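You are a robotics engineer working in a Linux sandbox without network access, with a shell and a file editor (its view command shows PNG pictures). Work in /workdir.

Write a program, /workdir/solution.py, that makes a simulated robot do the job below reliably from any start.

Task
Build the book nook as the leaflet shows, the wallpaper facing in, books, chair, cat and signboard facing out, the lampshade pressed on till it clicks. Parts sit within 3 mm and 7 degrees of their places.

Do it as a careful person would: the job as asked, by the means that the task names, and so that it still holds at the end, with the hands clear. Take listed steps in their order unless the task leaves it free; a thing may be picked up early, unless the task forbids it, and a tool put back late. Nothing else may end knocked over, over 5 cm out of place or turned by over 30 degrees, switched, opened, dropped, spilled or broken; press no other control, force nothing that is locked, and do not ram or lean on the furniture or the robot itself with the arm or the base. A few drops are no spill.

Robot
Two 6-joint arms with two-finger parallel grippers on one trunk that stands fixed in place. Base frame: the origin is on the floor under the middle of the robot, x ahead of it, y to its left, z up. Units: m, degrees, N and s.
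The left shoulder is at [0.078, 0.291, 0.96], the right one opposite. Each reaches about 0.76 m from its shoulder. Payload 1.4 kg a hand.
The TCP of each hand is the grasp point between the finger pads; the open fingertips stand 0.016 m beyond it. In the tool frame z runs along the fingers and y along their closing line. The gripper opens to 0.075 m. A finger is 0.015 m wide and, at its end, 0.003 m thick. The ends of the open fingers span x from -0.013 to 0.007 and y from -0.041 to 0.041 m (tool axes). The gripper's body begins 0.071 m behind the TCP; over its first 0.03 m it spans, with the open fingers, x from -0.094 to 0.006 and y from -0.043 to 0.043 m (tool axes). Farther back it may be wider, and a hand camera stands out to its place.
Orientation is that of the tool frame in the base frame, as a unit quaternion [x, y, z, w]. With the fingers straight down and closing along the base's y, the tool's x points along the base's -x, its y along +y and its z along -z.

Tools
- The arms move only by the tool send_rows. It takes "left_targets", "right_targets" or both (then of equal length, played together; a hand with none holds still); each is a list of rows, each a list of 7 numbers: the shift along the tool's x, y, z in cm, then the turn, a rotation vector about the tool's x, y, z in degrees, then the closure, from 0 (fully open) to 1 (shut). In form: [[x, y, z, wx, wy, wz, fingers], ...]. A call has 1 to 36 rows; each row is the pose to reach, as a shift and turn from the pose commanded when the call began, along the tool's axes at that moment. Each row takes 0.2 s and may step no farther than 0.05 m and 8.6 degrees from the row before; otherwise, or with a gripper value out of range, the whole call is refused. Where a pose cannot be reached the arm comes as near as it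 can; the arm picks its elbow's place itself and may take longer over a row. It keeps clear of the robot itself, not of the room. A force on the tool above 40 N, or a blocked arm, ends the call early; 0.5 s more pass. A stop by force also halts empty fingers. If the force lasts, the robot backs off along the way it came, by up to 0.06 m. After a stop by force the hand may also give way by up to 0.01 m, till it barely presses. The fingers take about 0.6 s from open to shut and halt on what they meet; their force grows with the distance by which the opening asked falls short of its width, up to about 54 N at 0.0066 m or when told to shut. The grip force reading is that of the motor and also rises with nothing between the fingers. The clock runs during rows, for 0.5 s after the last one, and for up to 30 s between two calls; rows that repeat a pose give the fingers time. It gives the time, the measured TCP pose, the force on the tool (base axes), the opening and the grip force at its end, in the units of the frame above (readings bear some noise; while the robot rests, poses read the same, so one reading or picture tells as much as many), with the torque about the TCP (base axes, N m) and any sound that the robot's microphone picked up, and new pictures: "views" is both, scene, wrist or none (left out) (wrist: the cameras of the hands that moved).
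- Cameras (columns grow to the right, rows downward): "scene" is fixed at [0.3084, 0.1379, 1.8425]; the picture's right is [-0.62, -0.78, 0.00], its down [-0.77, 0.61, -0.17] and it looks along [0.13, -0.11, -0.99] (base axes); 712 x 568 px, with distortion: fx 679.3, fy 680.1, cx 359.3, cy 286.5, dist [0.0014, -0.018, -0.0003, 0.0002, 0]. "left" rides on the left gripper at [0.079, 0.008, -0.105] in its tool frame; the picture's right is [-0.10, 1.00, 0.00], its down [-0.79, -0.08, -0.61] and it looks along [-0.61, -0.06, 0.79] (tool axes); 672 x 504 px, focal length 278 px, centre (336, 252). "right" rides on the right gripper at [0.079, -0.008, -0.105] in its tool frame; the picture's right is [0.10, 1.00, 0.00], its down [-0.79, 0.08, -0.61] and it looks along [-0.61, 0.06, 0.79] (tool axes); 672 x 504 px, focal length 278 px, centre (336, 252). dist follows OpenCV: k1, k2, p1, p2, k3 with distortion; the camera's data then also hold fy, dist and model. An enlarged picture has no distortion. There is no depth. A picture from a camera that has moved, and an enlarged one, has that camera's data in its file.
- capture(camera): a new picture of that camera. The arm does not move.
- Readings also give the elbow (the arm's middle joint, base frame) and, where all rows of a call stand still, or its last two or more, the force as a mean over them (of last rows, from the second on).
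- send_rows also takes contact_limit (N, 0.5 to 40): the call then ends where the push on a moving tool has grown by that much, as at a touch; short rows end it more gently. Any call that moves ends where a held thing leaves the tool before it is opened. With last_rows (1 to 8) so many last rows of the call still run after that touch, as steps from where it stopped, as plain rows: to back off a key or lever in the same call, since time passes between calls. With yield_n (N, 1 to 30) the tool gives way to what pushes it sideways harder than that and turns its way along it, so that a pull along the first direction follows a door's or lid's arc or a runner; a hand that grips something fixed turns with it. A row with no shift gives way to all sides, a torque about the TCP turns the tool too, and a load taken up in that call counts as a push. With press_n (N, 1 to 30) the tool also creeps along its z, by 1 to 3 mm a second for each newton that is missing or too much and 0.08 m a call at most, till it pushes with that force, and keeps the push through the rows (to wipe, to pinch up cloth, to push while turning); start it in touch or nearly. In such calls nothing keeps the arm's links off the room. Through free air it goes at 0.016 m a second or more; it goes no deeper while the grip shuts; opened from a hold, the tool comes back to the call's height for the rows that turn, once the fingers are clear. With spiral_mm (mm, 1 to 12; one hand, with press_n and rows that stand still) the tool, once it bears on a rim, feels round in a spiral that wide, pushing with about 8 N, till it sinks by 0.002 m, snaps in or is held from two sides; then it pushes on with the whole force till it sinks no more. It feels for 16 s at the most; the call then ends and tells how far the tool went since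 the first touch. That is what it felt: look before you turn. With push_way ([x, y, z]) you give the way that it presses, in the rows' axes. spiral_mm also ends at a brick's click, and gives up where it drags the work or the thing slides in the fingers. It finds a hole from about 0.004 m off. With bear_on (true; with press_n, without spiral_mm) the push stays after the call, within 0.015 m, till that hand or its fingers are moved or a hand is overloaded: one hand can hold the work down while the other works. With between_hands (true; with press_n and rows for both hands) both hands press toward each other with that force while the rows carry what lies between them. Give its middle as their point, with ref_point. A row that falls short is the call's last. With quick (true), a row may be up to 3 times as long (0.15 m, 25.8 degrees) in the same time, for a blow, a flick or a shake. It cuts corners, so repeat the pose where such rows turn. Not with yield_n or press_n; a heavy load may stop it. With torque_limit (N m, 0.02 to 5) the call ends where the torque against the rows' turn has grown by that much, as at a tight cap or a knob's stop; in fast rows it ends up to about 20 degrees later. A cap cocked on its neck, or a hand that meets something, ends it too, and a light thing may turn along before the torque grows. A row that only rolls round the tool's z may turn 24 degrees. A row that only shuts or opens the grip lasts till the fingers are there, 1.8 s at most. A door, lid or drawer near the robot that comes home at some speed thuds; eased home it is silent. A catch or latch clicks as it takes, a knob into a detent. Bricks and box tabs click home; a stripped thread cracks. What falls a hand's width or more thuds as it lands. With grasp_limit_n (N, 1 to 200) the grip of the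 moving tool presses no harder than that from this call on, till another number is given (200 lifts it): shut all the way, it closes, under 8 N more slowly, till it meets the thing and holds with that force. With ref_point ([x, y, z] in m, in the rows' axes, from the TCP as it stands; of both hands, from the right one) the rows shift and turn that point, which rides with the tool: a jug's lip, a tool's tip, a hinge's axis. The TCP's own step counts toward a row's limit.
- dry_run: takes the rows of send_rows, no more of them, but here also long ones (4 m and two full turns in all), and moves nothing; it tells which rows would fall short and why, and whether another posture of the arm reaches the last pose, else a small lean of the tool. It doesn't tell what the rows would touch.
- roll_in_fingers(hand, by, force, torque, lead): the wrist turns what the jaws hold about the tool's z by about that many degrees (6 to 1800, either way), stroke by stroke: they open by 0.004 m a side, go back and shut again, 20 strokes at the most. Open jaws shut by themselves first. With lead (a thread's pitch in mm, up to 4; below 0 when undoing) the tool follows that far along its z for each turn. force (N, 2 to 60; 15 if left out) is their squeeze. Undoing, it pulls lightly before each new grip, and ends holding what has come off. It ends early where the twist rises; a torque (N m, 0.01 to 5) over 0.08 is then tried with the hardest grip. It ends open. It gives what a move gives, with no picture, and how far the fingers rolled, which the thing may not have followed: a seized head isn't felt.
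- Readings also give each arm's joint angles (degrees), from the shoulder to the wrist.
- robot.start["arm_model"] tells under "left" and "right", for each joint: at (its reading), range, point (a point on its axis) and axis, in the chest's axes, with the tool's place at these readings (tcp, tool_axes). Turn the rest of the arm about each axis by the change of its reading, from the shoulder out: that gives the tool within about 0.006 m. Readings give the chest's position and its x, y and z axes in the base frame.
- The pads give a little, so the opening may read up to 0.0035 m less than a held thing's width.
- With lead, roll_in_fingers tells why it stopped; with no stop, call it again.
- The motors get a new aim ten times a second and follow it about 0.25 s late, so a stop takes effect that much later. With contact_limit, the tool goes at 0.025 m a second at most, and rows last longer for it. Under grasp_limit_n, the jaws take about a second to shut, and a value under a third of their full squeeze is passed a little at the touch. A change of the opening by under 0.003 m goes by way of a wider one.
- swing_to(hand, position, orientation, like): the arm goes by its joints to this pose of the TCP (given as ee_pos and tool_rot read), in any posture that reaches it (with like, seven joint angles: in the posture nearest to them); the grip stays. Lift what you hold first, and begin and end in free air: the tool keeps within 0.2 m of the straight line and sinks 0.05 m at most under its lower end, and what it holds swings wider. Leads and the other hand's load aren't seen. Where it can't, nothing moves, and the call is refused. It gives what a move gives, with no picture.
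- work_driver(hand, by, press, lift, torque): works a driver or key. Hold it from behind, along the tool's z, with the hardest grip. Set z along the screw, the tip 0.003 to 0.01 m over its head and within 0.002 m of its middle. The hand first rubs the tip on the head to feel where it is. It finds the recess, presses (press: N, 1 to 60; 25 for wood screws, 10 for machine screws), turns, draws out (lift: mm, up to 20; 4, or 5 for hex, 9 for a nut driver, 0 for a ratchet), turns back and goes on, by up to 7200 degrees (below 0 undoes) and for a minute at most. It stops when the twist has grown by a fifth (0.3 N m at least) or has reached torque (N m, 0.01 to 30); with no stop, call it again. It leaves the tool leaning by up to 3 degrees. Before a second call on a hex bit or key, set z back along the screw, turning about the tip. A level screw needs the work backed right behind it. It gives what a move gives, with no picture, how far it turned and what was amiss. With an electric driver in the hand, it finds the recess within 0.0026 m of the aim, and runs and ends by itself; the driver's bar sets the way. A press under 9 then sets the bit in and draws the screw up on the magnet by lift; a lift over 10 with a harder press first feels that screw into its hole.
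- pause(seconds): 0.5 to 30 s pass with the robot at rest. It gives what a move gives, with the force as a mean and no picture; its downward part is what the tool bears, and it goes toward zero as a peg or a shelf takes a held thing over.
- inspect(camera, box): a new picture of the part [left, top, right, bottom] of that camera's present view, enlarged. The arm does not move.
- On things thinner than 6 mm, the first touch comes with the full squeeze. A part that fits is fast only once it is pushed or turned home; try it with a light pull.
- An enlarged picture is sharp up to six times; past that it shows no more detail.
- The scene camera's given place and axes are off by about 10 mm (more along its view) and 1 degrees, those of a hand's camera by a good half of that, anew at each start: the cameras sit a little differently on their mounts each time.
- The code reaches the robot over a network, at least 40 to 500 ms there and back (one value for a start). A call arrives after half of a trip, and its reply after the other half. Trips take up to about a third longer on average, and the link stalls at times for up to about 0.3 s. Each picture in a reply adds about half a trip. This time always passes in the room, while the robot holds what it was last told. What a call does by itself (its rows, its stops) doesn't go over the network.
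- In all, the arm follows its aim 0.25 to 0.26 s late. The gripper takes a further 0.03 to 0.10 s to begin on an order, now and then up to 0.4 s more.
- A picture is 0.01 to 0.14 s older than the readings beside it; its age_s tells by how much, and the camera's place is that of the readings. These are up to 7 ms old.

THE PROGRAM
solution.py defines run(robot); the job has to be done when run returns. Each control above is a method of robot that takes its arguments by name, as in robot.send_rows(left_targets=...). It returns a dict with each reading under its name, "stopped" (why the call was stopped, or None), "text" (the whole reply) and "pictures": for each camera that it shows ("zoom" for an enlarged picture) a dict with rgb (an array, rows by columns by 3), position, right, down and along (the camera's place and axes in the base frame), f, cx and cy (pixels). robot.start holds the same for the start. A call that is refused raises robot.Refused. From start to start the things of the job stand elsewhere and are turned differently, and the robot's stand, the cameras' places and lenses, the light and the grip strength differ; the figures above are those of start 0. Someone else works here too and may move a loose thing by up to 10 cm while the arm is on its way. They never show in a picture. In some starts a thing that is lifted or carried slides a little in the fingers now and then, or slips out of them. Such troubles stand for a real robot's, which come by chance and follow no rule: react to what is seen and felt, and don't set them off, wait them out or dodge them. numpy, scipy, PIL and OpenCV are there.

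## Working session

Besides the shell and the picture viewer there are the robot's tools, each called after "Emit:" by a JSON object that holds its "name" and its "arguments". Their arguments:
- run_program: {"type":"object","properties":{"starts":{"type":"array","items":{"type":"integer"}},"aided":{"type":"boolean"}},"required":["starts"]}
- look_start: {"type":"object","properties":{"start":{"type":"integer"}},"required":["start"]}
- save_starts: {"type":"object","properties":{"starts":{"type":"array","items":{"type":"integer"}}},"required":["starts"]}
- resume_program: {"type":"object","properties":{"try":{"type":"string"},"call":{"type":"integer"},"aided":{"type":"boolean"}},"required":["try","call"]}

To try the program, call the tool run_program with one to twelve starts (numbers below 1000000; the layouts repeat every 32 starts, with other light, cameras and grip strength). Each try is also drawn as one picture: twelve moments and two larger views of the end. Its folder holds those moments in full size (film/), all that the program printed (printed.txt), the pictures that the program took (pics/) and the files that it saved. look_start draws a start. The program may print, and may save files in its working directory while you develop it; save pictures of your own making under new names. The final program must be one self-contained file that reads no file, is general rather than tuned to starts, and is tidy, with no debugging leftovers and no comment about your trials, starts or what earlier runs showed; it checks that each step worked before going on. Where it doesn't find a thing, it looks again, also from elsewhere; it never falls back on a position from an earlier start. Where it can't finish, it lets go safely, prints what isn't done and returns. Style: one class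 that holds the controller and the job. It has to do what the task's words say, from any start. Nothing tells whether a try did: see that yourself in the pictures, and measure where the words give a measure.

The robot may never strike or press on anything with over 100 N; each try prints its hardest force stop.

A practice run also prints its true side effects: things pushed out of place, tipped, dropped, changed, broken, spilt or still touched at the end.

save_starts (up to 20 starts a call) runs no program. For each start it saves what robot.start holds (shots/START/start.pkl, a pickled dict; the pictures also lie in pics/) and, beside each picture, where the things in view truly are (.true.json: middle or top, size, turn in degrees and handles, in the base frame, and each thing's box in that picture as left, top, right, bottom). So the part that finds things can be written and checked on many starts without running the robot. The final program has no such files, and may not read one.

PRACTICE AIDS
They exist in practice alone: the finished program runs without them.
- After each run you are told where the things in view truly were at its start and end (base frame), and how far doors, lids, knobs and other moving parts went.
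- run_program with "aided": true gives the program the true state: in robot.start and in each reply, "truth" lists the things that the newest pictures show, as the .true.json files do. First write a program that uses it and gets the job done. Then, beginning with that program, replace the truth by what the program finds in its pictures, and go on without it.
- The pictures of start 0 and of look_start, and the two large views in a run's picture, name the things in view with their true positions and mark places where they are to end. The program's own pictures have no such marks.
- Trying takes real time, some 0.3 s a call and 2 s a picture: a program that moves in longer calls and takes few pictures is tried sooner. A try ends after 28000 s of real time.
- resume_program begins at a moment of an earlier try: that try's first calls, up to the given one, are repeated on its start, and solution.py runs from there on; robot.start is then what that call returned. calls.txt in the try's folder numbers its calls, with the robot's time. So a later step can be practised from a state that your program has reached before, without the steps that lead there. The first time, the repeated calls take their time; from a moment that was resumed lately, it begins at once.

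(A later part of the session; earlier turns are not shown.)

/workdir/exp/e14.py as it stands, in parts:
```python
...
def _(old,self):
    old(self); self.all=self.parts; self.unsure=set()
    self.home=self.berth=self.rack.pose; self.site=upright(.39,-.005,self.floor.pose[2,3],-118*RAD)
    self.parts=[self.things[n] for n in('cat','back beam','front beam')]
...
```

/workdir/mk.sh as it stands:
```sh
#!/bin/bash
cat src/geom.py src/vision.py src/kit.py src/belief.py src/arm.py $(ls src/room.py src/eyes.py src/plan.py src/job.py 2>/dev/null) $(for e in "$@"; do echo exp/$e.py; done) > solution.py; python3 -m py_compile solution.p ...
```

```bash
cd /workdir; sed -i 's/ self.all=self.parts;//' exp/e14.py; ./mk.sh dbg e14; cat tmp/q9.txt | cut -c1-420
```

```text
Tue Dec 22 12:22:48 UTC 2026
S11 43 FAIL the red shelf is out of reach sim 54s pics 13 cpu 5s front be l l8 c0.4 STOW[0.52 0.46] | back bea l l15 c0.3 STOW[0.52 0.55] | floor l l15 c0.2 SLIDE[0.55 0.09]-93>[0.41 0.1 ]-93 
rack [0.52 0.28] -84 red shelf [0.64 0.3 ] floor [0.41 0.1 ] -93 slides 0
                     -22.5 -15.0 -7.5  0.0  7.5 15.0 22.5 30.0 37.5 43.0 47.0 50.0 53.0
0   0   0 reach put   0.2  0.2  0.2  0.2  0.2  0.3  0.3  0.3  0.4  0.4  0.5  0.5  0.5
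0   0   0 put         1.2  0.8  0.6    .    .    .    .    .    .    .    .    .    .
0   0 180 reach take    .    .    .    .    .    .  1.8  0.0  0.0  0.0  0.0  0.0  0.1
0   0 180 reach put   0.4  0.3  0.3  0.3  0.7  1.5    .    .    .    .    .    .    .
0   0 180 put           .    .    .    .    .  2.4    .    .    .    .    .    .    .
0   0  90 reach put     .    .  0.1  0.0  0.1  0.1  0.1  0.1  0.1  0.1  0.1  0.2  0.2
0   0  90 put           .    .  0.5  0.3  0.2  0.2  0.3  0.6  0.9  1.1  1.3  1.5  1.7
1   0 180 reach put     .    .    .    .    .    .    .  1.1  0.2  0.3  0.3  0.3  0.3
1   0 180 put           .    .    .    .    .    .    .  1.4  0.8  1.0  1.3  2.3    .
1   0  90 reach put     .    .    .    .    .    .    .    .  0.6  0.3  0.3  0.3  0.4
1   0  90 put           .    .    .    .    .    .    .    .  1.4  1.3  1.5  1.7  1.9
S15 35 FAIL the cat is out of reach sim 320s pics 102 cpu 9s front be r l8 c0.1 STOW[ 0.37 -0.35] | back bea l l8 c0.2 STOW[0.49 0.43] | floor l l8 c0.3 SLIDE[0.49 0.07]74>[0.37 0.04]-16  | armchair r l8 c0.1 STOW[ 0.31 -0.11]
rack [0.47 0.29] -64 cat [0.33 0.17] floor [0.37 0.05] -16 slides 0
                     -22.5 -15.0 -7.5  0.0  7.5 15.0 22.5 30.0 37.5 43.0 47.0 50.0 53.0
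0   0   0 reach take  0.2  0.2  0.2  0.2  0.2  0.2  0.3  0.3  0.4  0.4  0.5  0.5  0.5
0   0   0 take          .    .    .    .    .    .  3.3  0.7  0.9  1.3    .    .    .
0   0   0 reach put     .  0.2  0.1  0.1  0.2  0.2  0.2  0.2  0.3  0.3  0.3  0.3  0.3
0   0   0 put           .  1.9  1.5  1.3  0.2  1.1    .    .    .    .    .    .    .
0   0 180 reach take  0.4  0.3  0.3  0.5  1.5    .    .    .    .    .    .    .    .
0   0 180 take        3.3  1.0  0.6  0.6  2.4    .    .    .    .    .    .    .    .
1   0   0 reach put   0.2  0.2  0.2  0.2  0.2  0.2  0.3  0.3  0.4  0.4  0.4  0.5  0.5
1   0   0 put         2.4  1.9  1.6  1.4  0.3  1.2    .    .    .    .    .    .    .
1   0 180 reach take    .    .    .    .    .    .  0.1  0.2  0.2  0.2  0.2  0.2  0.2
1   0 180 reach put   0.4  0.3  0.3  0.6  1.6    .    .    .    .    .    .    .    .
1   0 180 put           .  3.0  0.8  0.8  1.6    .    .    .    .    .    .    .    .
S24 32 FAIL the teapot is out of reach sim 283s pics 93 cpu 9s front be l l15 c0.2 STOW[0.52 0.55] | back bea l l8 c0.3 STOW[0.43 0.61] | floor l l15 c0.2 SLIDE[0.55 0.13]-86>[0.41 0.12]-86  | red shel l l50 c3.0 STOW[0.37 0.67] | armchair r l0 c0.2 STOW[ 0.4  -0.02]
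rack [0.56 0.33] -91 teapot [0.68 0.14] floor [0.41 0.12] -86 slides 0
                     -22.5 -15.0 -7.5  0.0  7.5 15.0 22.5 30.0 37.5 43.0 47.0 50.0 53.0
0   0   0 reach put   0.2  0.2  0.2  0.1  0.2  0.2  0.3  0.3  0.4  0.4  0.4  0.4  0.5
0   0   0 put           .    .    .    .    .    .    .    .    .    .    .    .  5.9
0   0  15 reach put   0.5  0.1  0.1  0.1  0.1  0.2  0.2  0.3  0.3  0.3  0.3  0.4  0.4
0   0  15 put           .    .    .    .    .    .  4.4  4.6  4.9  4.2  3.3  3.5  3.7
0   0  30 reach put     .  0.1  0.1  0.1  0.1  0.1  0.2  0.2  0.2  0.2  0.2  0.3  0.3
0   0  30 put           .    .    .    .    .    .    .  4.5  2.7  2.2  2.4  2.6  2.7
0   0  45 reach put     .  0.2  0.0  0.0  0.1  0.1  0.1  0.1  0.1  0.1  0.1  0.1  0.1
0   0  45 put           .    .    .    .    .    .    .  4.8  1.8  2.1  2.2  2.4  2.6
0   0 135 reach put   0.2  0.2  0.2  0.2  0.2  0.3  0.3  0.4  0.4  0.4  0.5  0.5  0.5
0   0 135 put           .    .    .    .    .    .    .  1.8  2.0  2.3  2.6  2.8  3.0
0   0 150 reach put   0.3  0.3  0.2  0.2  0.3  0.3  0.4  0.4  0.5  0.5  1.0  1.6    .
0   0 150 put           .    .    .    .    .    .    .  4.0  2.2  2.4  3.1  3.9    .
0   0 165 reach put   0.3  0.3  0.3  0.3  0.3  0.3  0.8  2.1    .    .    .    .    .
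0   0 165 put           .    .    .    .    .    .    .  5.4    .    .    .    .    .
0   0 180 reach put   0.4  0.4  0.7  1.5    .    .    .    .    .    .    .    .    .
0   0 195 reach take    .    .    .    .    .    .    .    .    .    .    .    .  2.1
0   0 210 reach take    .    .    .    .    .    .    .    .    .  1.5  0.5  0.2  0.2
0   0 225 reach take    .    .    .    .    .    .    .    .  1.8  0.2  0.1  0.1  0.1
0   0 225 take          .    .    .    .    .    .    .    .    .  3.9  3.1    .    .
0   0 315 reach put   0.4  0.3  0.3  0.3  0.3  0.8  2.0    .    .    .    .    .    .
0   0 315 put         2.4  2.0  1.8  1.6  2.3  8.7    .    .    .    .    .    .    .
0   0 330 reach put   0.3  0.3  0.3  0.2  0.3  0.3  0.4  0.4  0.6  1.5    .    .    .
0   0 330 put         2.4  2.1  1.8  1.5  3.4    .    .    .    .    .    .    .    .
0   0 345 reach put   0.3  0.2  0.2  0.2  0.2  0.3  0.3  0.4  0.4  0.5  0.5  0.5  0.5
0   0 345 put         3.2  2.8  2.5  4.4    .    .    .    .    .    .    .    .    .
1   0 135 reach put     .    .    .    .    .    .  0.4  0.0  0.0  0.0  0.0  0.0  0.0
1   0 135 put           .    .    .    .    .    .    .  1.5  1.7  1.9  2.1  2.3  2.5
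1   0 150 reach put     .    .    .    .    .    .  0.5  0.1  0.1  0.1  0.1  0.1  0.1
1   0 150 put           .    .    .    .    .    .    .  3.7  1.8  1.9  2.2  2.3  2.5
1   0 165 reach put     .    .    .    .    .    .  1.0  0.1  0.2  0.2  0.2  0.2  0.2
1   0 165 put           .    .    .    .    .    .    .  3.5  2.7  2.9  3.1  4.4  4.6
1   0 180 reach put     .    .    .    .    .    .  2.1  0.2  0.2  0.3  0.3  0.3  0.3
1   0 180 put           .    .    .    .    .    .    .    .  3.8  3.0  3.2  4.5  4.7
1   0 195 reach put     .    .    .    .    .    .    .  1.5  0.4  0.3  0.4  0.4  0.4
1   0 195 put           .    .    .    .    .    .    .  7.1  6.3  6.6  5.8  6.0  6.2
1   0 210 reach put     .    .    .    .    .    .    .    .    .    .    .  2.2  1.9
S36 32 FAIL the teapot is out of reach sim 252s pics 83 cpu 8s front be l l15 c0.2 STOW[0.55 0.49] | back bea l l15 c0.3 STOW[0.46 0.61] | floor l l22 c0.3 SLIDE[0.57 0.1 ]-90>[0.43 0.1 ]-90 
rack [0.6  0.29] -98 teapot [0.69 0.1 ] floor [0.43 0.1 ] -90 slides 0
                     -22.5 -15.0 -7.5  0.0  7.5 15.0 22.5 30.0 37.5 43.0 47.0 50.0 53.0
0   0   0 reach put   0.2  0.2  0.2  0.2  0.2  0.2  0.3  0.3  0.4  0.4  0.4  0.4  0.5
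0   0  15 reach put     .  0.2  0.1  0.1  0.1  0.2  0.2  0.3  0.3  0.3  0.3  0.4  0.4
0   0  15 put           .    .    .    .    .    .    .    .  3.9  4.2  3.3  3.5  3.7
0   0  30 reach put     .  0.9  0.1  0.1  0.1  0.1  0.2  0.2  0.2  0.2  0.2  0.3  0.3
0   0  30 put           .    .    .    .    .    .    .  4.5  2.7  2.2  2.4  2.6  2.7
0   0  45 reach take    .    .    .    .    .    .    .    .    .    .    .    .  1.5
0   0  45 reach put     .    .  0.1  0.0  0.1  0.1  0.1  0.1  0.1  0.1  0.1  0.1  0.1
0   0  45 put           .    .    .    .    .    .    .  4.8  1.8  2.1  2.2  2.4  2.6
0   0 135 reach put   0.2  0.2  0.2  0.2  0.2  0.3  0.3  0.4  0.4  0.4  0.5  0.5  0.5
0   0 135 put           .    .    .    .    .    .    .  1.8  2.0  2.3  2.6  2.7  3.0
0   0 150 reach put   0.3  0.3  0.2  0.2  0.3  0.3  0.4  0.4  0.5  0.5  0.6  0.8  1.4
0   0 150 put           .    .    .    .    .    .    .  2.6  2.2  2.4  2.6  3.1  3.9
0   0 165 reach put   0.3  0.3  0.3  0.2  0.3  0.3  0.5  1.4    .    .    .    .    .
0   0 165 put           .    .    .    .    .    .    .  6.2    .    .    .    .    .
0   0 180 reach put   0.4  0.4  0.6  1.2    .    .    .    .    .    .    .    .    .
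0   0 315 reach put   0.4  0.3  0.3  0.3  0.4  1.1    .    .    .    .    .    .    .
0   0 315 put         2.4  2.0  1.8  0.6  2.4  8.9    .    .    .    .    .    .    .
0   0 330 reach put   0.3  0.3  0.3  0.2  0.3  0.3  0.4  0.4  0.7  1.6    .    .    .
0   0 330 put         2.4  2.1  1.8  1.5  3.4    .    .    .    .    .    .    .    .
0   0 345 reach put   0.3  0.2  0.2  0.2  0.2  0.3  0.3  0.4  0.4  0.5  0.5  0.5  0.5
0   0 345 put         3.2  2.8  2.5  4.4    .    .    .    .    .    .    .    .    .
1   0 135 reach put     .    .    .    .    .    .  0.1  0.0  0.0  0.0  0.0  0.0  0.0
1   0 135 put           .    .    .    .    .    .    .  1.5  1.7  1.9  2.1  2.3  2.5
1   0 150 reach put     .    .    .    .    .    .  0.2  0.1  0.1  0.1  0.1  0.1  0.1
1   0 150 put           .    .    .    .    .    .    .  2.3  1.8  1.9  2.2  2.3  2.5
1   0 165 reach put     .    .    .    .    .    .  0.5  0.1  0.2  0.2  0.2  0.2  0.2
1   0 165 put           .    .    .    .    .    .    .  4.9  2.7  2.9  3.1  3.3  4.6
1   0 180 reach put     .    .    .    .    .    .  1.4  0.2  0.2  0.3  0.3  0.3  0.3
1   0 180 put           .    .    .    .    .    .    .    .  3.8  3.0  3.2  4.5  4.7
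1   0 195 reach put     .    .    .    .    .    .    .  0.9  0.3  0.3  0.4  0.4  0.4
1   0 195 put           .    .    .    .    .    .    .    .  7.7  8.0  5.8  7.4  6.2
1   0 210 reach put     .    .    .    .    .    .    .    .    .  2.2  1.8  1.6  1.4
S37 33 FAIL the window wall is out of reach sim 319s pics 109 cpu 10s front be l l8 c0.2 STOW[0.37 0.19] | back bea l l15 c0.2 STOW[0.43 0.43] | floor r l30 c0.5 SLIDE[ 0.59 -0.01]-166>[ 0.43 -0.03]-101  | armchair r l8 c0.2 STOW[ 0.52 -0.2 ]
rack [0.6  0.24] -78 window wall [0.64 0.25] floor [ 0.43 -0.03] -101 slides 0
                     -22.5 -15.0 -7.5  0.0  7.5 15.0 22.5 30.0 37.5 43.0 47.0 50.0 53.0
1   0 180 reach put     .    .    .    .    .    .    .  0.6  0.3  0.3  0.4  0.4  0.4
1   0 180 put           .    .    .    .    .    .    .  0.8  0.8  1.2  1.4  1.6  1.9
S2 34 FAIL the window wall is out of reach sim 374s pics 127 cpu 12s front be l l8 c0.3 STOW[0.4  0.31] | back bea l l38 c0.9 STOW[0.61 0.61] | floor l l22 c0.4 SLIDE[0.58 0.12]175>[0.47 0.12]-173  | red shel r l8 c0.0 STOW[ 0.55 -0.2 ] | green sh r l47 c1.4 STOW[ 0.61 -0.29] | blue she r l8 c0.2 STOW[ 0.49 -0.23] | armchair r l8 c0.3 STOW[ 0.4  -0.26] | clock wa l l43 c2.0 SLIDE[0.63 0.31]-72>[0.63 0.31]-42 
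rack [0.63 0.31] -42 window wall [0.65 0.35] floor [0.47 0.12] -173 slides 1
                     -22.5 -15.0 -7.5  0.0  7.5 15.0 22.5 30.0 37.5 43.0 47.0 50.0 53.0
0   0   0 reach take    .    .    .    .    .    .    .    .    .  1.3  0.4  0.3  0.3
0   0   0 take          .    .    .    .    .    .    .    .    .  2.1  1.5  2.4  2.6
0   0 180 reach put     .    .    .    .    .  1.7  0.2  0.2  0.3  0.3  0.3  0.3  0.3
0   0 180 put           .    .    .    .    .  1.8  0.3  0.5  0.8  1.1  1.3  1.5  1.8
1   0 180 reach put     .    .    .    .    .    .    .  0.2  0.2  0.2  0.2  0.2  0.2
1   0 180 put           .    .    .    .    .    .    .  0.5  0.7  1.0  1.3  1.5  1.8
S1 33 FAIL the clock wall is out of reach sim 401s pics 134 cpu 14s front be l l8 c0.1 STOW[0.37 0.16] | back bea l l22 c0.4 STOW[0.58 0.37] | floor r l30 c0.5 SLIDE[ 0.59 -0.03]179>[ 0.41 -0.06]-91  | green sh r l30 c0.4 STOW[ 0.52 -0.41] | armchair r l15 c0.2 STOW[ 0.52 -0.2 ] | clock wa l l38 c10.1 sk13 SLIDE[0.62 0.2 ]-93>[0.58 0.2 ]-48  | clock wa l l22 c0.2 SLIDE[0.58 0.2 ]-48>[0.58 0.21]-85 
rack [0.58 0.21] -85 clock wall [0.54 0.21] floor [ 0.41 -0.06] -91 slides 2
                     -22.5 -15.0 -7.5  0.0  7.5 15.0 22.5 30.0 37.5 43.0 47.0 50.0 53.0
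0   0   0 reach take    .    .    .    .  3.2  1.0  0.4  0.4  0.4  0.4  0.5  0.5  0.5
0   0   0 take          .    .    .    .  3.2  1.0  0.5  0.6  0.9  1.3  1.5  2.5  2.7
0   0 180 reach take  0.4  0.3  0.4  1.1    .    .    .    .    .    .    .    .    .
0   0 180 take        1.4  0.9  0.7  1.3    .    .    .    .    .    .    .    .    .
0   0 180 reach put     .    .    .    .    .    .    .    .    .    .  1.2  0.6  0.4
0   0 180 put           .    .    .    .    .    .    .    .    .    .  2.3  2.6  2.6
1   0 180 reach put     .    .  0.7  0.1  0.1  0.1  0.1  0.1  0.2  0.2  0.2  0.2  0.2
1   0 180 put           .    .  1.0  0.2  0.1  0.1  0.2  0.4  0.7  1.1  1.3  2.2  2.4
S14 34 FAIL the clock wall is out of reach sim 401s pics 137 cpu 15s front be l l8 c0.3 STOW[0.4  0.28] | back bea l l22 c0.3 STOW[0.58 0.52] | floor l l22 c0.4 SLIDE[0.55 0.06]-80>[0.43 0.04]-80  | green sh r l38 c0.7 STOW[ 0.55 -0.32] | armchair r l8 c0.1 STOW[ 0.4  -0.35] | clock wa l l38 c1.2 SLIDE[0.63 0.27]-70>[0.63 0.3 ]5  | clock wa l l53 c2.5 SLIDE[0.63 0.3 ]5>[0.63 0.3 ]-78  | clock wa l l53 c6.4 SLIDE[0.63
rack [0.6  0.29] -78 clock wall [0.56 0.28] floor [0.43 0.04] -80 slides 3
                     -22.5 -15.0 -7.5  0.0  7.5 15.0 22.5 30.0 37.5 43.0 47.0 50.0 53.0
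0   0   0 reach take    .    .    .    .    .    .  2.7  1.4  0.8  0.6  0.6  0.6  0.6
0   0   0 take          .    .    .    .    .    .  2.8  1.6  1.3  1.5  1.7  2.6  2.8
0   0 180 reach take  0.5  1.0  2.3    .    .    .    .    .    .    .    .    .    .
0   0 180 take        1.6  1.6  2.6    .    .    .    .    .    .    .    .    .    .
0   0 180 reach put     .    .    .    .    .    .    .  1.2  0.3  0.3  0.4  0.4  0.4
0   0 180 put           .    .    .    .    .    .    .  1.4  0.8  1.2  1.4  2.4  2.6
1   0 180 reach put     .    .    .    .  0.2  0.1  0.1  0.1  0.2  0.2  0.2  0.2  0.2
1   0 180 put           .    .    .    .  0.2  0.1  0.2  0.4  0.7  1.0  1.3  2.2  2.4
```

Emit:
{"name": "run_program", "arguments": {"starts": [42]}}

```text
start 42: the program ran to its end; ended at 368 s after 252 calls; force stops 0; side effects: nook cat is still touched; picture: runs/029_start42/film.png
truly, at the start (base frame, m): model floor middle [0.51, 0.015, 0.75], turned -90.0 degrees; model bookshelf middle [0.549, -0.331, 0.757], turned 90.0 degrees; model bookshelf middle [0.493, -0.169, 0.757], turned 78.0 degrees; model bookshelf middle [0.381, -0.227, 0.757], turned -120.0 degrees; model armchair middle [0.555, -0.194, 0.761], turned 67.0 degrees; model pot plant middle [0.631, 0.076, 0.752], turned 73.0 degrees; model lamp stand middle [0.485, -0.238, 0.773], turned -55.0 degrees; model footstool middle [0.356, -0.338, 0.747], turned 73.0 degrees; model table leg middle [0.349, -0.143, 0.754], turned -92.0 degrees; model table disc middle [0.493, -0.326, 0.747], turned -77.0 degrees; model teapot middle [0.44, -0.186, 0.748], turned -178.0 degrees; model window wall middle [0.605, 0.235, 0.809], turned -94.0 degrees; model picture wall middle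 [0.563, 0.238, 0.813], turned -94.0 degrees; model clock wall middle [0.521, 0.241, 0.813], turned -94.0 degrees; model signboard middle [0.418, 0.32, 0.762], turned -80.0 degrees; model railing middle [0.437, 0.216, 0.762], turned -80.0 degrees
truly, at the end (base frame, m): model floor middle [0.404, -0.005, 0.75], turned -117.0 degrees; model bookshelf middle [0.549, -0.331, 0.757], turned 90.0 degrees; model bookshelf middle [0.493, -0.169, 0.757], turned 78.0 degrees; model bookshelf middle [0.381, -0.227, 0.757], turned -120.0 degrees; model armchair middle [0.555, -0.194, 0.761], turned 67.0 degrees; model pot plant middle [0.631, 0.076, 0.752], turned 73.0 degrees; model lamp stand middle [0.485, -0.238, 0.773], turned -55.0 degrees; model footstool middle [0.356, -0.338, 0.747], turned 73.0 degrees; model table leg middle [0.349, -0.143, 0.754], turned -92.0 degrees; model table disc middle [0.493, -0.326, 0.747], turned -77.0 degrees; model teapot middle [0.44, -0.186, 0.748], turned -178.0 degrees; model window wall middle [0.605, 0.235, 0.809], turned -94.0 degrees; model picture wall middle [0.563, 0.238, 0.813], turned -94.0 degrees; model clock wall middle [0.521, 0.241, 0.813], turned -94.0 degrees; model signboard middle [0.418, 0.32, 0.762], turned -80.0 degrees; model railing middle [0.437, 0.216, 0.762], turned -80.0 degrees
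^^^^^^^
  File "solution.py", line 2621, in _
    raise SystemError
SystemError

seated 0
```

```bash
cd /workdir; ls; ls runs | tail -5; grep "TRIAL\|ST \|END" runs/029_start42/log.txt | cut -c1-200 | head -150
```

```text
__pycache__
exp
mk.sh
pics
runs
shots
solution.py
src
src_018
src_026
src_027
start0
tmp
027_start37
027_start39
027_start42
028_start42
029_start42
TRIAL mu-y [ 0.2  8.9 12.7  6.7 -0.6  0.2]
   ST [-9.  7.  6.] 0.5 -> [ 1.1 10.9  8.6  6.6 -0.2 -0.2] F [ 0.8 -1.6  1.8]
   ST [-9.  6.  6.] 1 -> [ 0.5 10.6  8.2  6.4 -0.2 -0.1] F [ 0.3 -1.7  4.8]
   ST [-11.   6.   6.] 1 -> [-0.  11.2  8.3  6.2  0.  -0.1] F [-0.2 -5.3  2.2]
   ST [-13.   6.   6.] 1 -> [ 0.2 11.4  8.3  5.8  0.1 -0.1] F [-1.  -5.1  3.9]
   ST [-15.   6.   6.] 1 -> [ 0.2 11.6  8.4  5.5  0.1 -0.1] F [-1.9 -5.3  4.1]
   ST [-18.   6.   6.] 1 -> [-0.1 12.   8.7  4.9  0.3 -0.1] F [-0.6 -5.7  3.8]
   ST [-21.   6.   6.] 1 -> [-0.2 12.5  8.3  4.5  0.4 -0.1] F [-2.  -6.1  3.7]
   ST [-18.   6.   6.] 1 -> [ 0.1 13.1  9.2  5.   0.2 -0. ] F [0.8 4.9 2. ]
   ST [-15.   6.   6.] 1 -> [-0.2 13.4  9.   5.6  0.1  0. ] F [0.5 3.6 2.1]
   ST [-12.   6.   6.] 1 -> [ 0.6 13.2  9.   6.1 -0.   0.2] F [0.3 4.2 2.5]
   ST [-9.  6.  6.] 1 -> [ 0.8 13.   9.1  6.7 -0.2  0.1] F [-0.2  3.7  1.3]
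   ST [-6.  6.  6.] 1 -> [ 1.1 13.   9.   7.2 -0.2  0.2] F [0.2 4.7 1.1]
   ST [-3.  6.  6.] 1 -> [ 1.  11.3  9.2  7.6 -0.3  0.2] F [ 0.2  4.6 -0.5]
   END [ 1.6 12.5  9.2  7.6 -0.3 -0.1]
TRIAL mu-x [ 0.7  8.3 14.8  6.8 -0.4 -0.1]
   ST [-9.  7.  6.] 0.5 -> [ 0.1  9.5  8.8  6.2 -0.1 -0. ] F [-1.2 -3.2  3.5]
   ST [-9.  6.  6.  0.  0.] 1 -> [ 0.3  9.4  8.5  6.2 -0.1 -0.1] F [-0.4  2.1  5.1]
   ST [-9.  6.  6.  0.  2.] 1 -> [0.9 9.5 8.5 6.  0.4 0.1] F [-1.8 -4.8  3.4]
   ST [-9.  6.  6.  0.  4.] 1 -> [1.6 9.3 8.8 5.9 0.5 0.2] F [-1.8 -3.6  2.8]
   ST [-9.  6.  6.  0.  6.] 1 -> [2.1 9.5 8.7 6.1 1.  0.4] F [-0.7 -1.3  2.9]
   ST [-9.  6.  6.  0.  9.] 1 -> [2.5 9.6 8.6 6.1 1.  0.4] F [-2.6 -3.8  3.4]
   ST [-9.  6.  6.  0.  6.] 1 -> [ 2.  10.   8.3  6.1  1.   0.1] F [0.6 2.2 6.1]
   ST [-9.  6.  6.  0.  3.] 1 -> [ 1.2 10.4  8.5  6.1  0.7 -0.1] F [1.5 2.3 5.9]
   ST [-9.  6.  6.  0.  0.] 1 -> [ 0.7 10.7  8.5  6.1  0.3 -0.1] F [1.7 2.2 5.5]
   ST [-9.  6.  6.  0. -3.] 1 -> [ 0.2 10.8  8.7  6.3 -0.1 -0.1] F [2.9 2.2 5.8]
   ST [-9.  6.  6.  0. -6.] 1 -> [-0.  11.   8.4  6.1 -0.6 -0.2] F [2.1 2.2 6.6]
   ST [-9.  6.  6.  0. -9.] 1 -> [-0.9 11.5  8.3  6.4 -1.3 -0.5] F [4.2 2.2 6.5]
   END [ 0.8 12.7  9.4  6.6 -1.5 -0.5]
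TRIAL old [ 0.1  1.7 13.2  7.2 -0.5 -0.3]
   ST [-1.6  7.   6. ] 0.5 -> [-0.2 -0.   8.1  5.9  0.1 -0.1] F [-0.4 -4.2  2.6]
   ST [3. 6. 6.] 1 -> [0.3 0.1 8.9 6.6 0.1 0.2] F [-0.2  3.8  1.7]
   ST [5. 5. 6. 2.] 1 -> [ 0.3 -0.7  8.   6.5  0.2  1.7] F [-0.5 -0.6  3.6]
   ST [ 6.  5.  6. -2.] 1 -> [-0.2  0.   8.5  7.   0.  -2.2] F [1.  3.1 2.4]
   ST [4. 3. 3. 2.] 1.5 -> [-0.  -2.   2.1  3.4 -0.1  1.6] F [-0.5 -3.2  0.3]
   ST [ 2.  1.  0. -1.] 2 -> [-0.2 -2.6 -0.4 -0.4  0.  -0.9] F [-1.3 -5.8  2.2]
   ST [ 0.   0.  -0.5] 4 -> [ 0.1 -2.6 -0.7 -1.1 -0.   0.3] F [-0.2 -3.3  3.9]
   END [ 0.5 -0.4  0.7 -0.9 -0.2  0.5]
TRIAL old [ 1.6  2.2 13.7  6.5 -0.   0.3]
   ST [-1.6  7.   6. ] 0.5 -> [-0.6 -0.4  8.2  5.9 -0.   0.2] F [-0.7 -5.6  1.6]
   ST [3. 6. 6.] 1 -> [-0.1 -0.2  8.9  6.6 -0.2  0.1] F [0.6 3.7 1. ]
   ST [5. 5. 6. 2.] 1 -> [ 0.4 -0.8  8.1  6.8  0.2  1.8] F [0.7 4.3 5.7]
   ST [ 6.  5.  6. -2.] 1 -> [-0.  -0.3  8.5  7.1 -0.2 -1.8] F [1.3 3.1 2.9]
   ST [4. 3. 3. 2.] 1.5 -> [ 0.2 -1.1  8.   3.7 -0.2  1.8] F [ 0.1 -5.4  2.9]
   ST [ 2.  1.  0. -1.] 2 -> [ 0.1 -0.8  8.   0.5 -0.  -1. ] F [ 0.2 -5.3  5.3]
   ST [ 0.   0.  -0.5] 4 -> [ 0.1 -1.   7.7 -0.5  0.2 -0.2] F [-1.1 -7.7  8.8]
   END [ 0.5  1.3  9.2 -0.2  0.2  0. ]
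TRIAL far [-0.5  3.3 13.9  7.2 -0.2  0. ]
   ST [-1.6  7.5  6. ] 0.5 -> [ 0.3  5.9  9.   6.8 -0.2  0. ] F [ 0.2 -0.1  0.7]
   ST [2. 7. 6.] 0.5 -> [ 0.6  4.3  9.6  6.9 -0.3 -0. ] F [0.3 5.5 0.5]
   ST [5. 7. 6.] 0.5 -> [-0.2  0.7  9.2  6.9 -0.3 -0. ] F [ 0.7  5.1 -0.8]
   ST [8. 7. 6.] 0.5 -> [-0.3 -2.2  8.9  7.2 -0.4  0. ] F [ 0.2  5.  -0.5]
   ST [11.  7.  6.] 0.5 -> [ 0.2 -2.7  9.2  7.6 -0.4 -0. ] F [-0.2  5.4 -1.5]
   ST [14.  7.  6.] 0.5 -> [-0.3 -6.7  9.5  7.6 -0.2 -0.2] F [ 1.4  7.  -1.5]
   ST [8. 3. 4.] 1 -> [ -1.1 -10.4   8.3   3.8   0.4  -0.1] F [ 0.1 -4.6  5.2]
   ST [3. 1. 1.] 2 -> [ -1.  -10.2   7.8  -0.1   0.2   0.2] F [ 0.  -5.3  6.9]
   ST [0. 0. 0.] 4 -> [-1.1 -9.8  7.6 -1.6  0.1  0.2] F [ 0.6 -3.8  8.6]
   END [-0.8 -8.2  9.2 -1.4  0.1  0.3]
TRIAL far [-0.7  3.1 13.7  7.  -0.4  0.2]
   ST [-1.6  7.5  6. ] 0.5 -> [ 0.8  1.8  8.9  6.4 -0.2 -0.2] F [-1.1 -3.3  2.2]
   ST [2. 7. 6.] 0.5 -> [ 0.2  1.8  9.4  6.8 -0.3 -0.1] F [ 0.7  4.2 -0.1]
   ST [5. 7. 6.] 0.5 -> [-0.7 -1.7  8.3  6.7 -0.2  0.1] F [-0.1  4.  -0.3]
   ST [8. 7. 6.] 0.5 -> [-0.5 -1.8  8.3  7.1 -0.2 -0. ] F [ 0.5  5.4 -0.5]
   ST [11.  7.  6.] 0.5 -> [ 0.3 -2.6  9.   7.7 -0.3 -0.1] F [0.3 1.7 0.4]
   ST [14.  7.  6.] 0.5 -> [ 0.5 -4.   9.3  7.9 -0.4  0. ] F [-0.2  5.4 -0.3]
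   ST [8. 3. 4.] 1 -> [-0.2 -7.2  8.   4.1 -0.1 -0. ] F [-0.3 -8.6  5.9]
   ST [3. 1. 1.] 2 -> [-0.  -6.8  7.8  0.8  0.   0.2] F [-0.8 -6.6  7.3]
   ST [0. 0. 0.] 4 -> [-0.2 -7.   7.7 -1.2  0.1  0. ] F [-0.1 -6.3  8.7]
   END [ 0.3 -4.9  9.2 -1.   0.   0.2]
TRIAL zig [ 0.8  2.6 14.   7.1 -0.   0. ]
   ST [-1.6  7.5  6. ] 0.5 -> [-0.5  1.5  8.6  6.   0.1  0. ] F [ 0.6 -1.2  2.6]
   ST [2. 7. 6. 0. 4.] 0.5 -> [1.  1.4 8.8 6.6 0.5 0. ] F [0.5 6.  1.7]
   ST [ 4.  7.  6.  0. -4.] 0.5 -> [-0.6  1.2  8.7  6.7 -0.5 -0.4] F [2.1 4.4 1.3]
   ST [6. 7. 6. 0. 4.] 0.5 -> [ 1.4  0.5  8.5  7.1  0.3 -0. ] F [-0.7  2.4  3.2]
   ST [ 7.  7.  6.  0. -4.] 0.5 -> [ 0.2  0.4  8.6  7.6 -0.4 -0.6] F [2.3 2.8 3. ]
   ST [7. 7. 6. 0. 0.] 0.5 -> [ 0.4 -0.1  8.3  7.6 -0.4 -0.2] F [-2.6 -1.5  1.9]
   ST [5. 3. 4.] 1 -> [ 0.6 -0.9  8.   5.1  0.1 -0.4] F [-0.8 -4.7  3.5]
   ST [3. 1. 1.] 2 -> [ 0.7 -0.8  7.8  1.6 -0.2 -0.4] F [ 0.6 -8.1  6.1]
   ST [0. 0. 0.] 4 -> [ 0.6 -0.9  7.4  0.1 -0.1 -0.2] F [ 0.3 -6.9  7.6]
   END [ 0.8  1.2  9.3  0.3 -0.  -0.1]
TRIAL zig [ 0.2  2.6 13.2  7.  -0.3 -0.3]
   ST [-1.6  7.5  6. ] 0.5 -> [ 0.3  0.5  8.6  6.2 -0.  -0.3] F [-1.  -5.4  2.9]
   ST [2. 7. 6. 0. 4.] 0.5 -> [1.4 0.4 9.  6.3 0.4 0.2] F [0.7 2.5 2.9]
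   ST [ 4.  7.  6.  0. -4.] 0.5 -> [ 0.5  0.4  8.7  6.9 -0.7 -0.4] F [2.4 3.4 1.9]
   ST [6. 7. 6. 0. 4.] 0.5 -> [ 1.6 -1.1  8.   7.   0.1 -0.2] F [-1.7  0.1  2.3]
   ST [ 7.  7.  6.  0. -4.] 0.5 -> [-0.8 -1.2  4.8  7.3 -0.4 -0.5] F [ 2.6  3.6 -0.2]
   ST [7. 7. 6. 0. 0.] 0.5 -> [ 0.  -1.5  4.9  7.1 -0.4  0.1] F [-1.8 -3.7 -0.5]
   ST [5. 3. 4.] 1 -> [ 0.3 -1.9  3.   4.4  0.1 -0.4] F [-0.2 -1.4  0.3]
   ST [3. 1. 1.] 2 -> [-0.2 -2.4 -0.4  1.  -0.1 -0.3] F [-1.2 -7.5  1.8]
   ST [0. 0. 0.] 4 -> [ 0.1 -2.6 -0.7 -0.5  0.  -0.2] F [-0.2 -4.4  5.2]
   END [ 0.13 -0.4   0.31 -0.21 -0.14 -0.09]
END t368 c252 p74 cpu21 ['cat', 'back beam', 'front beam']
```

```bash
cd /workdir; cat exp/e14.py; wc -l src/*.py
```

```text
MOST_TROUBLES=0
@patch('get_to_know')
def _(old,self):
    old(self); self.unsure=set()
    self.home=self.berth=self.rack.pose; self.site=upright(.39,-.005,self.floor.pose[2,3],-118*RAD)
    self.parts=[self.things[n] for n in('cat','back beam','front beam')]
def tabpos(job,part):
    M=inv(job.seat(part))@part.pose; v=to_vector(M)*SC; return np.r_[apply(M,(0,0,-TAB*MM))*1e3+(0,0,TAB),v[3:]]
@patch('insert')
def _(old,self,arm,part,seat):
    side=part.kind.outward
    def at(across,height,slant,swing=0,x=0): return seat()@shift(x*MM)@slanted(side,across,height,slant,swing)
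    def steps(name,stations,start=(-1.6,TAB,6,0,0)):
        self.line_up(arm,part,lambda:at(*start),5*MM); log('TRIAL',name,tabpos(self,part))
        self.push(arm,part,[(self.above(arm,at(*start),1.5*MM),0)],(0,0,-TAB*MM),1.2*MM)
        last=(self.above(arm,at(*start),1.5*MM),0)
        for w,f in stations:
            # continue from the last aim, not from the measured pose
            press_from(self,arm,part,last,(at(*w),f)); last=(at(*w),f)
            log('   ST',np.array(w,float),f,'->',tabpos(self,part),'F',seat()[:3,:3].T@np.array(LAST[0][arm.side+'_force']))
        self.relax(arm); self.look(arm,part); log('   END',tabpos(self,part)); self.go(arm,shift(z=16*MM)@arm.pose)
    self.travel(arm,self.above(arm,seat(),part.kind.depth+17*MM)@inv(part.relative)); self.look(arm,part)
    steps('mu-y',[((-9,7,6),.5)]+[((a,6,6),1) for a in(-9,-11,-13,-15,-18,-21,-18,-15,-12,-9,-6,-3)],(-9,TAB,6))
    steps('mu-x',[((-9,7,6),.5)]+[((-9,6,6,0,a),1) for a in(0,2,4,6,9,6,3,0,-3,-6,-9)],(-9,TAB,6))
    OLD=[((-1.6,7,6),.5),((3,6,6),1),((5,5,6,2),1),((6,5,6,-2),1),((4,3,3,2),1.5),((2,1,0,-1),2),((0,0,-.5),4)]
    steps('old',OLD); steps('old',OLD)
    FAR=[((-1.6,7.5,6),.5)]+[((a,7,6),.5) for a in(2,5,8,11,14)]+[((8,3,4),1),((3,1,1),2),((0,0,0),4)]
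    steps('far',FAR); steps('far',FAR)
    ZIG=[((-1.6,7.5,6),.5)]+[((a,7,6,0,x),.5) for a,x in((2,4),(4,-4),(6,4),(7,-4),(7,0))]+[((5,3,4),1),((3,1,1),2),((0,0,0),4)]
    steps('zig',ZIG); steps('zig',ZIG)
    raise SystemError
def press_from(job,arm,part,a,b):
    point=apply(part.relative,(0,0,-TAB*MM)); (A,fa),(B,fb)=[(T@inv(part.relative),f) for T,f in(a,b)]
    n=math.ceil(max(math.dist(apply(A,point),apply(B,point))/.0012,.06*np.linalg.norm(to_vector(inv(A)@B)[3:])/.0012,1))
    poses=np.array([blend(A,B,k/n) for k in range(n+1)]); forces=np.linspace(fa,fb,n+1)
    angles,deeper=(arm.motor_angles(shift(z=-d)@poses) for d in(0,1.5*MM)); rows=np.arange(n+1)
    ways=angles[np.maximum(rows,2).clip(0,n)]-angles[np.maximum(rows-2,0)]+(deeper-angles)*(forces>0)[:,None]
    job.play(arm,(angles+arm.lead(ways,0)+[arm.bend(q,-f*UP,point) for q,f in zip(angles,forces)])[1:])
   203 src/arm.py
   133 src/belief.py
   174 src/eyes.py
    93 src/geom.py
  1061 src/job.py
   269 src/kit.py
   246 src/room.py
   296 src/vision.py
  2475 total
```

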